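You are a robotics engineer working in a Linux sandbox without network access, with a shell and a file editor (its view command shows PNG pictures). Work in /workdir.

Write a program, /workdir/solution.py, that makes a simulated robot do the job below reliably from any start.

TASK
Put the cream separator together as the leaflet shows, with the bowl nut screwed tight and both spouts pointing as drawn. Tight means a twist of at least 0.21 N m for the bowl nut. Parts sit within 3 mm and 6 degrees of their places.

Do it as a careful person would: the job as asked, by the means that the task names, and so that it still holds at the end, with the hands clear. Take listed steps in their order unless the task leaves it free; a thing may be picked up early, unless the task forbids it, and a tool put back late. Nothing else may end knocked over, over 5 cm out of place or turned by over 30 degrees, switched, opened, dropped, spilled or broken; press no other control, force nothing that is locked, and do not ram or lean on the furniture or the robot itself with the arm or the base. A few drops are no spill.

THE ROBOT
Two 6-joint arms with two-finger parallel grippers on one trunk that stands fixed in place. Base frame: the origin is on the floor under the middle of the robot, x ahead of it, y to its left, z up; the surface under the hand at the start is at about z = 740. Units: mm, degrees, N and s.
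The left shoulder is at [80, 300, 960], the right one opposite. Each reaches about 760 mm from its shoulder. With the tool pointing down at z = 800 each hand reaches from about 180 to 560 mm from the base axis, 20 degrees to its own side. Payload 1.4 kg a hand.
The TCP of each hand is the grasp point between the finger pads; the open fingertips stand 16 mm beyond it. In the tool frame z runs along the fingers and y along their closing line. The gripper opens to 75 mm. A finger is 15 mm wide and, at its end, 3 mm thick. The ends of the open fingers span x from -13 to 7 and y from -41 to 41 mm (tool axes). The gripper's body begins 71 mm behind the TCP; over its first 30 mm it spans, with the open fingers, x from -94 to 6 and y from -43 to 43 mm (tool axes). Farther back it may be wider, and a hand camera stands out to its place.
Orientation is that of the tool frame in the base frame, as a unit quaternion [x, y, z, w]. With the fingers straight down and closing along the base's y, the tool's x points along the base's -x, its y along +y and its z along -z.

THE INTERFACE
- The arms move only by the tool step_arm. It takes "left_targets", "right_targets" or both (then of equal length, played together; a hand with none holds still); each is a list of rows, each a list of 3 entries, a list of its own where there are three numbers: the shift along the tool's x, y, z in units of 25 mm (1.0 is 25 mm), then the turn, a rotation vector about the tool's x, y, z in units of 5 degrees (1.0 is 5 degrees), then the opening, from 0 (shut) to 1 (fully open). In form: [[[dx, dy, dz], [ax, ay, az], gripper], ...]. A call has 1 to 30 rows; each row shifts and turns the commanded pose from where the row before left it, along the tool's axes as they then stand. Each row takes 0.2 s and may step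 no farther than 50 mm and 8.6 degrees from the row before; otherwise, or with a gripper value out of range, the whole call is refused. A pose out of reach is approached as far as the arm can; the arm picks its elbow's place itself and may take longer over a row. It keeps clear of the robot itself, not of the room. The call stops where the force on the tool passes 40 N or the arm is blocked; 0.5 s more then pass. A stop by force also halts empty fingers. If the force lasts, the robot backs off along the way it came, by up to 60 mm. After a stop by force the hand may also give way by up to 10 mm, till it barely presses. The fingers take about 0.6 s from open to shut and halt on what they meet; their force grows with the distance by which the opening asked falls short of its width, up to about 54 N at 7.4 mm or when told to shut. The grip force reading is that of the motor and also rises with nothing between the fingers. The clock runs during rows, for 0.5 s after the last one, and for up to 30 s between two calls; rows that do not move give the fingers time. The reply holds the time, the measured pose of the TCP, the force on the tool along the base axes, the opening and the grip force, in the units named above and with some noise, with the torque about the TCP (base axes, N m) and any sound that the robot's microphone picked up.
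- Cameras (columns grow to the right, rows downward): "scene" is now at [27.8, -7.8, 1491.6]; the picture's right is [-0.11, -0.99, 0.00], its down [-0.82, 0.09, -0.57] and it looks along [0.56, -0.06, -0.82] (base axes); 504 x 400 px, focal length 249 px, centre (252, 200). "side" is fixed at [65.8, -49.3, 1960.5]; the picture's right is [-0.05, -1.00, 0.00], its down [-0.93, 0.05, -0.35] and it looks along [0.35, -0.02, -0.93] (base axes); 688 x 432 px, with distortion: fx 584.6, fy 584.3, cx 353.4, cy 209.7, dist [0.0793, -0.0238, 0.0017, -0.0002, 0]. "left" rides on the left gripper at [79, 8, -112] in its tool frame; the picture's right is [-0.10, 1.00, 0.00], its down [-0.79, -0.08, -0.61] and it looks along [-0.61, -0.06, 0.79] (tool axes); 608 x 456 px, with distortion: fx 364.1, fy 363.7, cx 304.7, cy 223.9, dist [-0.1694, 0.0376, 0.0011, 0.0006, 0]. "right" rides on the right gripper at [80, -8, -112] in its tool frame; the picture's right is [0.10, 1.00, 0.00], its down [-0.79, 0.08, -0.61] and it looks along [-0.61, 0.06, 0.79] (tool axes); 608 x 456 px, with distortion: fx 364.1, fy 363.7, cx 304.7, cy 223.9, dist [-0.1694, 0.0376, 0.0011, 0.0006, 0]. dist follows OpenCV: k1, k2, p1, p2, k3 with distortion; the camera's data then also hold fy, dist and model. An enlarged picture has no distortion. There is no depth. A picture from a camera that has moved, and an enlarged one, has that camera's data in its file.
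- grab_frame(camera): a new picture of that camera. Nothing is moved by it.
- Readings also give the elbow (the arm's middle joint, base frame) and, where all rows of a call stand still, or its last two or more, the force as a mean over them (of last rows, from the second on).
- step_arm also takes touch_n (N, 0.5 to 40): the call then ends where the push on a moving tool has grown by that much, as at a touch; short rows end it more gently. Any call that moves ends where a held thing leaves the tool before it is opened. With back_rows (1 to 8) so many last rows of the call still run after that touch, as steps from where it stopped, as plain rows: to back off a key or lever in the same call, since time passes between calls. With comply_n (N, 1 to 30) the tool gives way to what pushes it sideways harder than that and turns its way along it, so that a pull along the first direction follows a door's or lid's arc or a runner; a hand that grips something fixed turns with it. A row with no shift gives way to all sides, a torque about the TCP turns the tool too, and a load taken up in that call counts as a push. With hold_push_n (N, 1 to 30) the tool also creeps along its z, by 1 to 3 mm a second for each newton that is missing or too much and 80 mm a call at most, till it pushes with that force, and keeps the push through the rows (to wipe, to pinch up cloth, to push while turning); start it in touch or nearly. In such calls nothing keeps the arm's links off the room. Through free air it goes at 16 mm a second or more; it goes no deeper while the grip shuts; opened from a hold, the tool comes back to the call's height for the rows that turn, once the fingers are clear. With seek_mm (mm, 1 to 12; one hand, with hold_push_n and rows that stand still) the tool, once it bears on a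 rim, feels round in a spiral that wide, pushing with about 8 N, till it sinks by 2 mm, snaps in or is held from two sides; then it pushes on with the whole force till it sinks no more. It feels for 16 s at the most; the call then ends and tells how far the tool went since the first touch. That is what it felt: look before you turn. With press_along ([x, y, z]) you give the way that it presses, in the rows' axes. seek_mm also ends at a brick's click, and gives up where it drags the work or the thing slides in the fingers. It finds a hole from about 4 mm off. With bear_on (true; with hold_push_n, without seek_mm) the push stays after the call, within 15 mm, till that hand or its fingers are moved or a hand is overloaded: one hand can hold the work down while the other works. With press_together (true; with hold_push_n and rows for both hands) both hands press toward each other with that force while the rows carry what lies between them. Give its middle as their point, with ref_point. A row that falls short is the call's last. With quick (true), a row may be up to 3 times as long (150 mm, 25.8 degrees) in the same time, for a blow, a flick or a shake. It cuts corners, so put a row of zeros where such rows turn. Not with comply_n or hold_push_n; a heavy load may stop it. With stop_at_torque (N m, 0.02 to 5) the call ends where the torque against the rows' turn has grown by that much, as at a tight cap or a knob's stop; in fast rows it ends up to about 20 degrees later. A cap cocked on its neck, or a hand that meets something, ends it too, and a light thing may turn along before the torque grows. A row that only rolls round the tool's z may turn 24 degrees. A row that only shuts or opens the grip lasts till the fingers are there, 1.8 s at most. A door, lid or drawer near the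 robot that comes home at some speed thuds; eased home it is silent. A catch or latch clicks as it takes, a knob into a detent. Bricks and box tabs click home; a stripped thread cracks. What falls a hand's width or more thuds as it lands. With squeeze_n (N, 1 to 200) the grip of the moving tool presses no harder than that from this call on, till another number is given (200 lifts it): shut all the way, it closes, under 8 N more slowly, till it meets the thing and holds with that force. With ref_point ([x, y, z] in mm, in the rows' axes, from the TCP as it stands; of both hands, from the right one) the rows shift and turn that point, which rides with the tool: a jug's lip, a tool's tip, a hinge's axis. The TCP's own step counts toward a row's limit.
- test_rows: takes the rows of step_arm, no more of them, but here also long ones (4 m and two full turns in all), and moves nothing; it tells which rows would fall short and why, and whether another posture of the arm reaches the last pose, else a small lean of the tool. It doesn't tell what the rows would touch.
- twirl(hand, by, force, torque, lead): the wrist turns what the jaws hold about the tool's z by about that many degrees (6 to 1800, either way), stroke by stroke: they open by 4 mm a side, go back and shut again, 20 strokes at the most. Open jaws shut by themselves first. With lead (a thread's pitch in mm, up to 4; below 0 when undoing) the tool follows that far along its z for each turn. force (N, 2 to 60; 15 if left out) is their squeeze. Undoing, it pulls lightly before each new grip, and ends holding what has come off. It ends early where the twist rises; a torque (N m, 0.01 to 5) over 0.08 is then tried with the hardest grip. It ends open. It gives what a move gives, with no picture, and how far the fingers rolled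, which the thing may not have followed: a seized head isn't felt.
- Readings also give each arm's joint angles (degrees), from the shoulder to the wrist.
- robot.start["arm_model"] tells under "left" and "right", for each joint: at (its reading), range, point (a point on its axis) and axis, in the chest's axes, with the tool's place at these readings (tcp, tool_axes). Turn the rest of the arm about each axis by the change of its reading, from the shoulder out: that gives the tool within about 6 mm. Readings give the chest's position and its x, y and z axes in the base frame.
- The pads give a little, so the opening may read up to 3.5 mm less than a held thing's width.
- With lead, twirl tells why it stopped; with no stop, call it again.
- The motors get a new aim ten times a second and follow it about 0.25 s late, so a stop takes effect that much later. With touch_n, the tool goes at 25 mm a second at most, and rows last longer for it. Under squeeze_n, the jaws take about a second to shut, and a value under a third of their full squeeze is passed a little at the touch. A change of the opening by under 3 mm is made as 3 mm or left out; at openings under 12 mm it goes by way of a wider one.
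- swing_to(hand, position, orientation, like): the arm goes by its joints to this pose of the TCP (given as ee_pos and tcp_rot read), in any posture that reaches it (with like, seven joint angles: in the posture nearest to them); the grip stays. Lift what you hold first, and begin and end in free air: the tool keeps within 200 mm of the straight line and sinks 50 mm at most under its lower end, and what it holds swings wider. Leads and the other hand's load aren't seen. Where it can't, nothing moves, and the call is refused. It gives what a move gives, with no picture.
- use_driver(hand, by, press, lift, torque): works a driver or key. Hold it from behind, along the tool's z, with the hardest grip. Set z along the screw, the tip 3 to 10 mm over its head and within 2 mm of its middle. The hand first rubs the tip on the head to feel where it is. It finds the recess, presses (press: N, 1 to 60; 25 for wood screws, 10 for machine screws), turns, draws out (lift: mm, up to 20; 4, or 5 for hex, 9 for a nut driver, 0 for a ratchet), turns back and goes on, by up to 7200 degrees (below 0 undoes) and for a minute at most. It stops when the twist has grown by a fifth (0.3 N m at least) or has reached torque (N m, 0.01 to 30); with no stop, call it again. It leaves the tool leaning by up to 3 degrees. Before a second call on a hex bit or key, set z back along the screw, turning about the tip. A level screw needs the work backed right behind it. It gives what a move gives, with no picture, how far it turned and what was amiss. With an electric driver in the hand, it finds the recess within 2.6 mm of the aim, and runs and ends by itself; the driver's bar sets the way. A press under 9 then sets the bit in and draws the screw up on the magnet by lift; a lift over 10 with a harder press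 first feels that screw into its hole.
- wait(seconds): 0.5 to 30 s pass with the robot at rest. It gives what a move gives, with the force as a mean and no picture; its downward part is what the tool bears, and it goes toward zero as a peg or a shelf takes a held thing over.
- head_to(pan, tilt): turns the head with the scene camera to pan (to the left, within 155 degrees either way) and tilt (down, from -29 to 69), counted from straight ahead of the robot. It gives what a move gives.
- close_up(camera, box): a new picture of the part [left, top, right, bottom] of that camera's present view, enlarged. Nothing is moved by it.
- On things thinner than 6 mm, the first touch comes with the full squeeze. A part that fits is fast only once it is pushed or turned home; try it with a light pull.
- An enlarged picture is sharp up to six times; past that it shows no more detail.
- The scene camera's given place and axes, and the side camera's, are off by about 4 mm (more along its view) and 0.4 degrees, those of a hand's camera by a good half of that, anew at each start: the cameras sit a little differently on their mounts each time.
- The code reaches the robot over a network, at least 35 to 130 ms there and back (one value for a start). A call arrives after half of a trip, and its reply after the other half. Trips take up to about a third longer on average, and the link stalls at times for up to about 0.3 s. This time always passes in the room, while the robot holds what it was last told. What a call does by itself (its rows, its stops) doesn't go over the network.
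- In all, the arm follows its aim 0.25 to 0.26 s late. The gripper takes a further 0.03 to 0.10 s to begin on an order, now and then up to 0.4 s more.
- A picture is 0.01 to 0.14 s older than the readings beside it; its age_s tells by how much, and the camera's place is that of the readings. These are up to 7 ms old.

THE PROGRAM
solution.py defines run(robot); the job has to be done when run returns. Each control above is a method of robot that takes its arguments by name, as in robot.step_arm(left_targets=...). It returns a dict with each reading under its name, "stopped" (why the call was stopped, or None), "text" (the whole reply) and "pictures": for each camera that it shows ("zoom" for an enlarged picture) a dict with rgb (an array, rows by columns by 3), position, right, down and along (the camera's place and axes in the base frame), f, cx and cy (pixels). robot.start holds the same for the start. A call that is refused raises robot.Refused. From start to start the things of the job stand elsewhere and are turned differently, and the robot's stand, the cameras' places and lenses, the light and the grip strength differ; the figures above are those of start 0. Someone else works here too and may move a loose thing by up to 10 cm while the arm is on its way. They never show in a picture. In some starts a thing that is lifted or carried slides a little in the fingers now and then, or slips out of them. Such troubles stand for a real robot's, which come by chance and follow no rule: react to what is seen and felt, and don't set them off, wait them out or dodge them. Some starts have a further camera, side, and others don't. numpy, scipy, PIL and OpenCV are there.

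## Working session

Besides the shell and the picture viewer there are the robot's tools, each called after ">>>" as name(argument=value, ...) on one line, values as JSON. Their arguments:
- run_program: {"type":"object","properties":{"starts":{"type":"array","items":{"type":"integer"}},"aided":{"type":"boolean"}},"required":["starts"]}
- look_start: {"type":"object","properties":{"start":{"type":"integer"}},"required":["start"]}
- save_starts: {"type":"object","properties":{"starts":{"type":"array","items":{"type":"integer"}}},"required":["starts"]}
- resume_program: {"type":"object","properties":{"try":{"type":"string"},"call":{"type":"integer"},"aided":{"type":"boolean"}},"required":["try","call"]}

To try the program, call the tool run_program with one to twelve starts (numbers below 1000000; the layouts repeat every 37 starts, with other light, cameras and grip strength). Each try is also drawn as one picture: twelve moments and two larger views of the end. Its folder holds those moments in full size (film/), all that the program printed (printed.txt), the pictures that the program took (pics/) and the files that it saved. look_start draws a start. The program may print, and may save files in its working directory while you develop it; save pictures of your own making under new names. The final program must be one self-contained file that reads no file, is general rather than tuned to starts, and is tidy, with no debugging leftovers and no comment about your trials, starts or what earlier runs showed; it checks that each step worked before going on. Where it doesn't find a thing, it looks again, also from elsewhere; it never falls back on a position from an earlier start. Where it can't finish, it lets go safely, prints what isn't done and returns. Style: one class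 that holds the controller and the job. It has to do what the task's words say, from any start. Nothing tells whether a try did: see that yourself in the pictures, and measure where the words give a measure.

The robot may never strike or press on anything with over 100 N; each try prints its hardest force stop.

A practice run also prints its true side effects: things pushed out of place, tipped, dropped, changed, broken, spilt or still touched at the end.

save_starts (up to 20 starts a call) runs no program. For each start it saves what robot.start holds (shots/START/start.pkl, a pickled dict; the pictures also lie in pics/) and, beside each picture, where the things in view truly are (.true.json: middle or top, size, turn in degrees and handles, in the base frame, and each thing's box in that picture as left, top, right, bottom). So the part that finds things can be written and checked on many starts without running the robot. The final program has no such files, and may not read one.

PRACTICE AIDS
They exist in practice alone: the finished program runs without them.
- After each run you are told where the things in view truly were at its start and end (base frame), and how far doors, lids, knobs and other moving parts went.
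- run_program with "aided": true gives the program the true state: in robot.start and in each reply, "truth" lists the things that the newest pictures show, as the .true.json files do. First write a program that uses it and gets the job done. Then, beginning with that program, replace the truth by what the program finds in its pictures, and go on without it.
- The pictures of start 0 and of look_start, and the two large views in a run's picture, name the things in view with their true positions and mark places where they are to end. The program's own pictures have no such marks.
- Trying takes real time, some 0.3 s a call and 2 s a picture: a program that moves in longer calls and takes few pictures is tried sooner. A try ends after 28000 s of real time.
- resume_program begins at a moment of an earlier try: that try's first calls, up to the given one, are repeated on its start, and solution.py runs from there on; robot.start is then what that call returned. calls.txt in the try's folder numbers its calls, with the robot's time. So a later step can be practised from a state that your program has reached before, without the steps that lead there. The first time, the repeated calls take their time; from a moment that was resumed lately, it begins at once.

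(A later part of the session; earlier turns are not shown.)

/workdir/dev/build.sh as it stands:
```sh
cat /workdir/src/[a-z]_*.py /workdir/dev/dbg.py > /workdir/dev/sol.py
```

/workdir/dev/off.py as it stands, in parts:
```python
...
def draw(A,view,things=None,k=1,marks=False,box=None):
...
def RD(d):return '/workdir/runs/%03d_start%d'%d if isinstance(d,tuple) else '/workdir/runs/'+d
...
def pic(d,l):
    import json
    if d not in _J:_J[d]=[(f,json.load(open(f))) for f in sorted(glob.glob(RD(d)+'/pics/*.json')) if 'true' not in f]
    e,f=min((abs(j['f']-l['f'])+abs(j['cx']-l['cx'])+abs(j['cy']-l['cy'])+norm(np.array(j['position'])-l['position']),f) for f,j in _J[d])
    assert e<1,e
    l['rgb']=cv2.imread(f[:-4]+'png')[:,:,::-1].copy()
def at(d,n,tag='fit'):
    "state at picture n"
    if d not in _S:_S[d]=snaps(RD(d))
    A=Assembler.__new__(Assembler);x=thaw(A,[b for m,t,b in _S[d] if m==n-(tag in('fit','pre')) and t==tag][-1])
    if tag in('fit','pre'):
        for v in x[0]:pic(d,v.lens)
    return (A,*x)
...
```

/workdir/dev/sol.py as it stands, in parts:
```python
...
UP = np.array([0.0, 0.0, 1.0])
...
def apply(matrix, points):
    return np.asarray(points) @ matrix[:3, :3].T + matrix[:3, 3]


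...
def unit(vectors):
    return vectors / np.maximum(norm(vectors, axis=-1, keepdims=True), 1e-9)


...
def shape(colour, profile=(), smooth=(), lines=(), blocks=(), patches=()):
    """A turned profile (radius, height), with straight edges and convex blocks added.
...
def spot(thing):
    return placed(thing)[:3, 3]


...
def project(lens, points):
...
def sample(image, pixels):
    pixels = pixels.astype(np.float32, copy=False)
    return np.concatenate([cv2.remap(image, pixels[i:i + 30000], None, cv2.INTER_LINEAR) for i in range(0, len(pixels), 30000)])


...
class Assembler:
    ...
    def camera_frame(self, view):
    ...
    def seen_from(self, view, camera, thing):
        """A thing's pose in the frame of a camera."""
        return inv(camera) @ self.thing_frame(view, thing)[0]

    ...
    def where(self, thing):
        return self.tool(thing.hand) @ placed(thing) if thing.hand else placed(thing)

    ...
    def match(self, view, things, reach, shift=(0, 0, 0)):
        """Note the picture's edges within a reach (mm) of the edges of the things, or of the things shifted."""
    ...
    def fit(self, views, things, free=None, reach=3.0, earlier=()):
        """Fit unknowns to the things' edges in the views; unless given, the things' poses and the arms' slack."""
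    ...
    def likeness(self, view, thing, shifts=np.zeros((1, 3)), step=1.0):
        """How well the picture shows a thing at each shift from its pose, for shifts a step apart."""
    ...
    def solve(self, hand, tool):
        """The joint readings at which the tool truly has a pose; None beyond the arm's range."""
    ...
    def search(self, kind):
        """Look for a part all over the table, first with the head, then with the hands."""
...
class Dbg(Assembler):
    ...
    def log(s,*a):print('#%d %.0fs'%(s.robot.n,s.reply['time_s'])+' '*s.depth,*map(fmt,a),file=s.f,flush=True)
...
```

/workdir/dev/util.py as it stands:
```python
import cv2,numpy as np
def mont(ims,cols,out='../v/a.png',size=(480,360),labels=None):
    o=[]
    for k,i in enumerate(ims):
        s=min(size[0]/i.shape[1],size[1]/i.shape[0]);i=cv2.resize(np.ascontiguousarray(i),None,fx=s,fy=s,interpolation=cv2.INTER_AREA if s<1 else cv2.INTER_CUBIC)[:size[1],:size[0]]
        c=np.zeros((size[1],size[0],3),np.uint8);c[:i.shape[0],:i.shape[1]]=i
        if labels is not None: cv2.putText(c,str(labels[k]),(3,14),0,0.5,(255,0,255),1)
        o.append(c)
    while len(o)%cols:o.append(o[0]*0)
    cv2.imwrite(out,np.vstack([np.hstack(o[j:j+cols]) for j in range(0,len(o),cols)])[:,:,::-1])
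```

View /workdir/v/a.png

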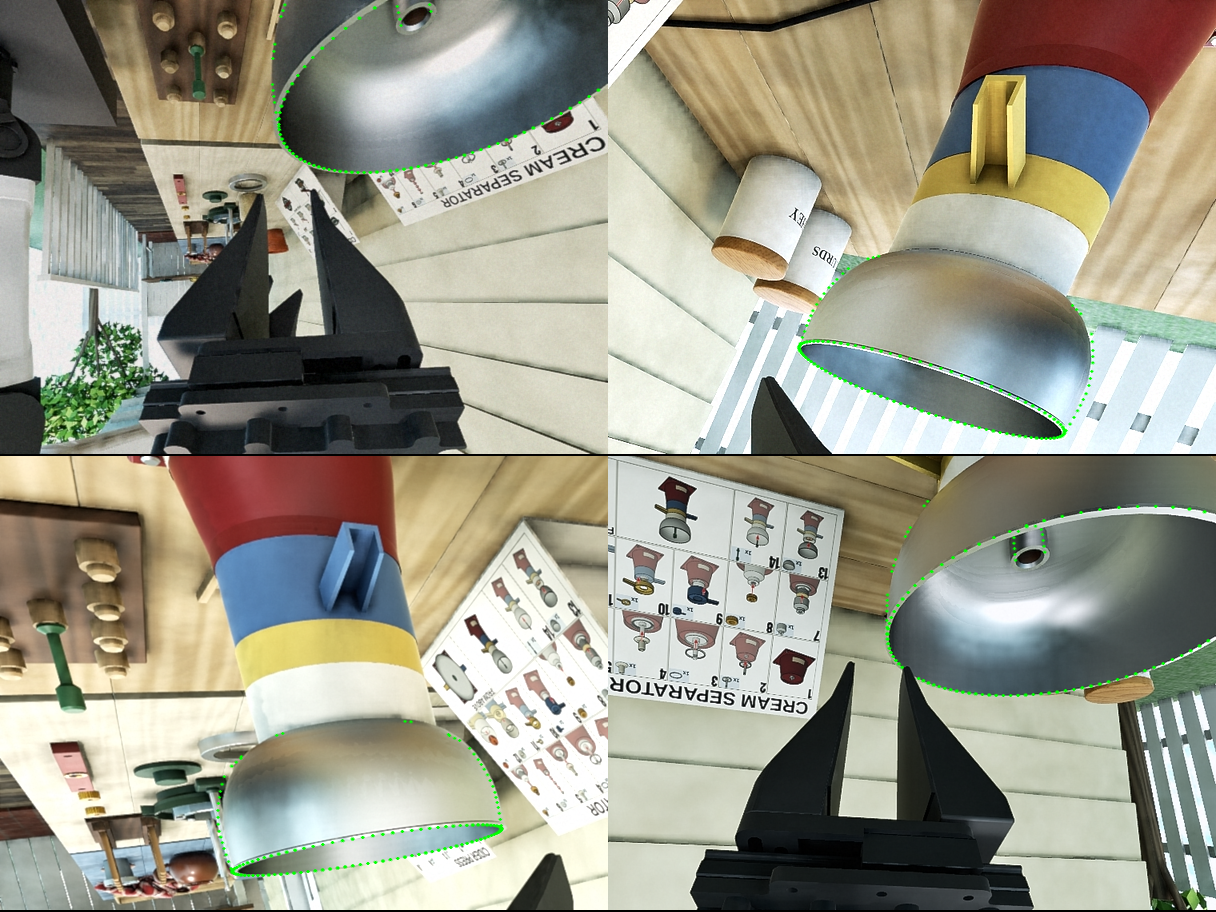

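```bash
cd /workdir/dev; cat > t.py <<'E'
from off import *
ims=[]
for d,n,k in (((24,7),912,1),((24,21),832,1)):
    A,V,t=at(d,n);v=V[k];C=A.camera_frame(v)[0];o=spot(t).copy();o[2]=960;e=C[:3,3]-o;print(e)
    f=unit(e*(1,1,0));s=np.cross(UP,f);D=norm(e[:2])
    z,r=np.meshgrid(np.arange(95,-5,-1/6),np.arange(-100,100,1/6),indexing='ij')
    P=o+z[...,None]*UP+(r*r/D)[...,None]*f+(r*np.sqrt(1-(r/D)**2))[...,None]*s
    im=sample(v.lens['rgb'],project(v.lens,apply(inv(C),P)))
    for a in range(-90,91,10):
        for b in range(0,91,10):cv2.circle(im,((a+100)*6,(95-b)*6),2 if a%50 or b%50 else 4,(255,0,0),-1)
    ims.append(im)
mont(ims,1,size=(1200,600))
E
python t.py
```

```text
[ -90.15 -454.72  163.23]
[-141.42 -443.58  153.64]
```

View /workdir/v/a.png

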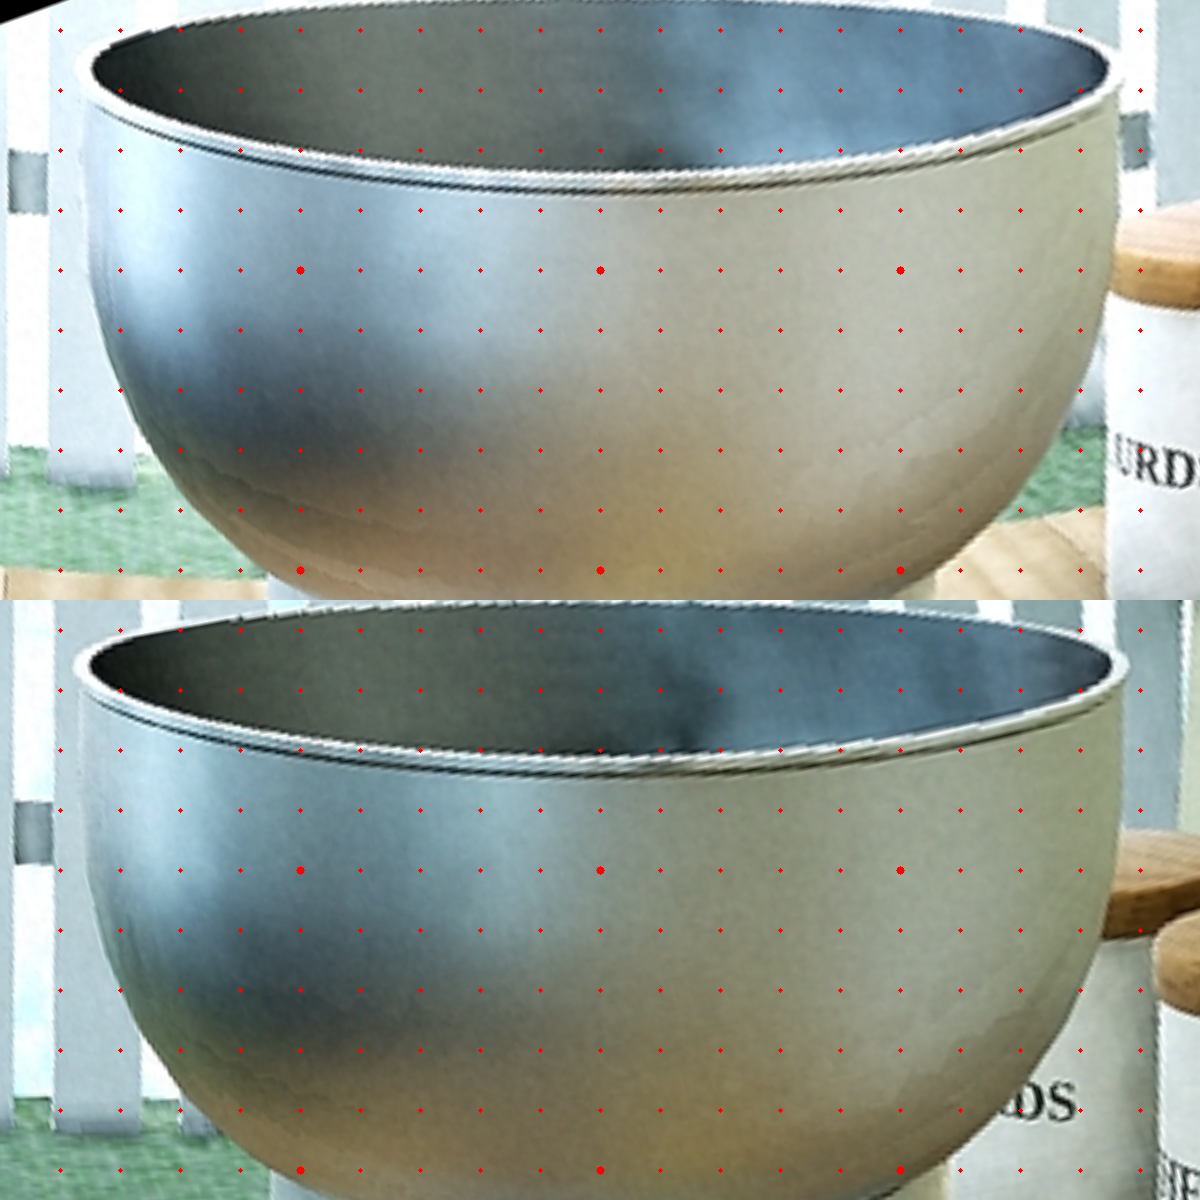

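```bash
cd /workdir/dev; cat > t.py <<'E'
from off import *
import re
S=[]
for s in (7,20,21,22,23,26):
    for l in open(RD((24,s))+'/log.txt'):
        m=re.search(r'see tank pic(\d+) \S+ [\d.]+ \[',l)
        if m:S.append(((24,s),int(m[1])))
zs=(6.5,12,21,33,48,63)
def form(p):
    o=list(zip(p,zs))
    P=[(47.8,0),(49.6,0),(52,3.1),(52,6.5)]+o+[(86.5,82),(88,82.2),(88,84),(85.2,84),(84.5,63),(79,34),(66,14),(56,9),(9.6,9),(9.6,26.5),(7,26.5),(5.7,25),(5.7,6),(48,6),(47.8,0)]
    return shape('steel',P,smooth=(0,*range(4,11),*range(14,18),21))
p=np.array([57,66,74.5,81,84.8,86.4])
D=[at(*x) for x in S[::2]]
for it in range(3):
    E=[]
    for A,V,t in D:
        t.form=form(p);lm=[x for x in A.stack if x.kind not in('ring','disc')];A.fit(V,[t]+lm)
        for v in V:
            for m in A.match(v,[t],1.5):
                r=norm(m.points[:,:2],axis=1);out=m.points*(1,1,0)/r[:,None];X=A.seen_from(v,A.camera_frame(v)[0],t)
                g=((project(v.lens,apply(X,m.points+out))-m.pixels)*m.normals).sum(1);gz=((project(v.lens,apply(X,m.points+UP))-m.pixels)*m.normals).sum(1)
                k=(m.strengths[:,0]>0);E.append(np.c_[r,m.points[:,2],g,m.offsets[:,0],abs(m.tangents[:,2])>.1,gz][k])
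    E=np.vstack(E);e=E[(E[:,4]>0)&(E[:,0]>56)]
    B=np.array([np.interp(e[:,1],zs+(82,),np.eye(7)[i]) for i in range(7)]).T*e[:,2:3]
    d=np.linalg.solve(B.T@B+5*np.eye(7),B.T@e[:,3]);p=p+d[:6];print(p,d)
for r,z in t.form.profile:
    e=E[(E[:,4]==0)&(abs(E[:,0]-r)<.01)&(abs(E[:,1]-z)<.01)]
    if len(e)>20:print(r,z,len(e),np.linalg.lstsq(e[:,[2,5]],e[:,3])[0])
ims=[]
for A,V,t in D:print(bool(t.hand),A.where(t)[:3,3]-spot(A.base),'%.2f %.2f'%tuple(A.likeness(v,t)[0] for v in V),end=' ')
for A,V,t in D[1:5:2]:ims+=[draw(A,v,[t]) for v in V]
mont(ims,2,size=(608,456))
E
time python t.py
```

```text
[56.45 65.74 74.31 81.13 85.23 86.8 ] [-0.55 -0.26 -0.19  0.13  0.43  0.4   0.03]
[56.24 65.58 74.4  81.05 85.47 87.08] [-0.21 -0.16  0.09 -0.08  0.24  0.29 -0.06]
[56.22 65.32 74.33 81.17 85.73 87.08] [-0.02 -0.27 -0.07  0.12  0.26 -0.    0.11]
49.6 0.0 114 [ 0.17 -0.52]
52.0 3.1 107 [-0.02  0.43]
88.0 82.2 518 [-0.4   0.03]
88.0 84.0 1385 [-0.31 -0.13]
85.2 84.0 1404 [ 0.13 -0.  ]
9.6 26.5 48 [ 0.01 -0.02]
7.0 26.5 39 [0.3  0.04]
True [ -1.7    2.56 269.73] 0.51 0.63 False [  0.09   1.12 219.03] 0.54 0.58 True [ -5.43   4.57 234.02] 0.39 0.60 False [ -2.66   1.13 220.27] 0.50 0.49 True [ -2.18  -0.34 234.53] 0.50 0.58 True [ -7.26   9.85 270.21] 0.35 0.54 False [ -2.32   1.06 220.23] 0.51 0.68 True [ -9.74  -3.03 236.35] 0.57 0.46 False [ -1.47  -2.37 220.34] 0.60 0.47 True [ -1.88   0.37 233.39] 0.45 0.38 True [  0.02   4.02 273.34] 0.49 0.23 False [ -0.9    0.74 219.77] 0.41 0.59 True [ -2.11   0.13 260.7 ] 0.46 0.48 False [  1.68   1.42 218.95] 0.45 0.56 
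real	0m12.738s
user	0m12.727s
sys	0m0.208s
```

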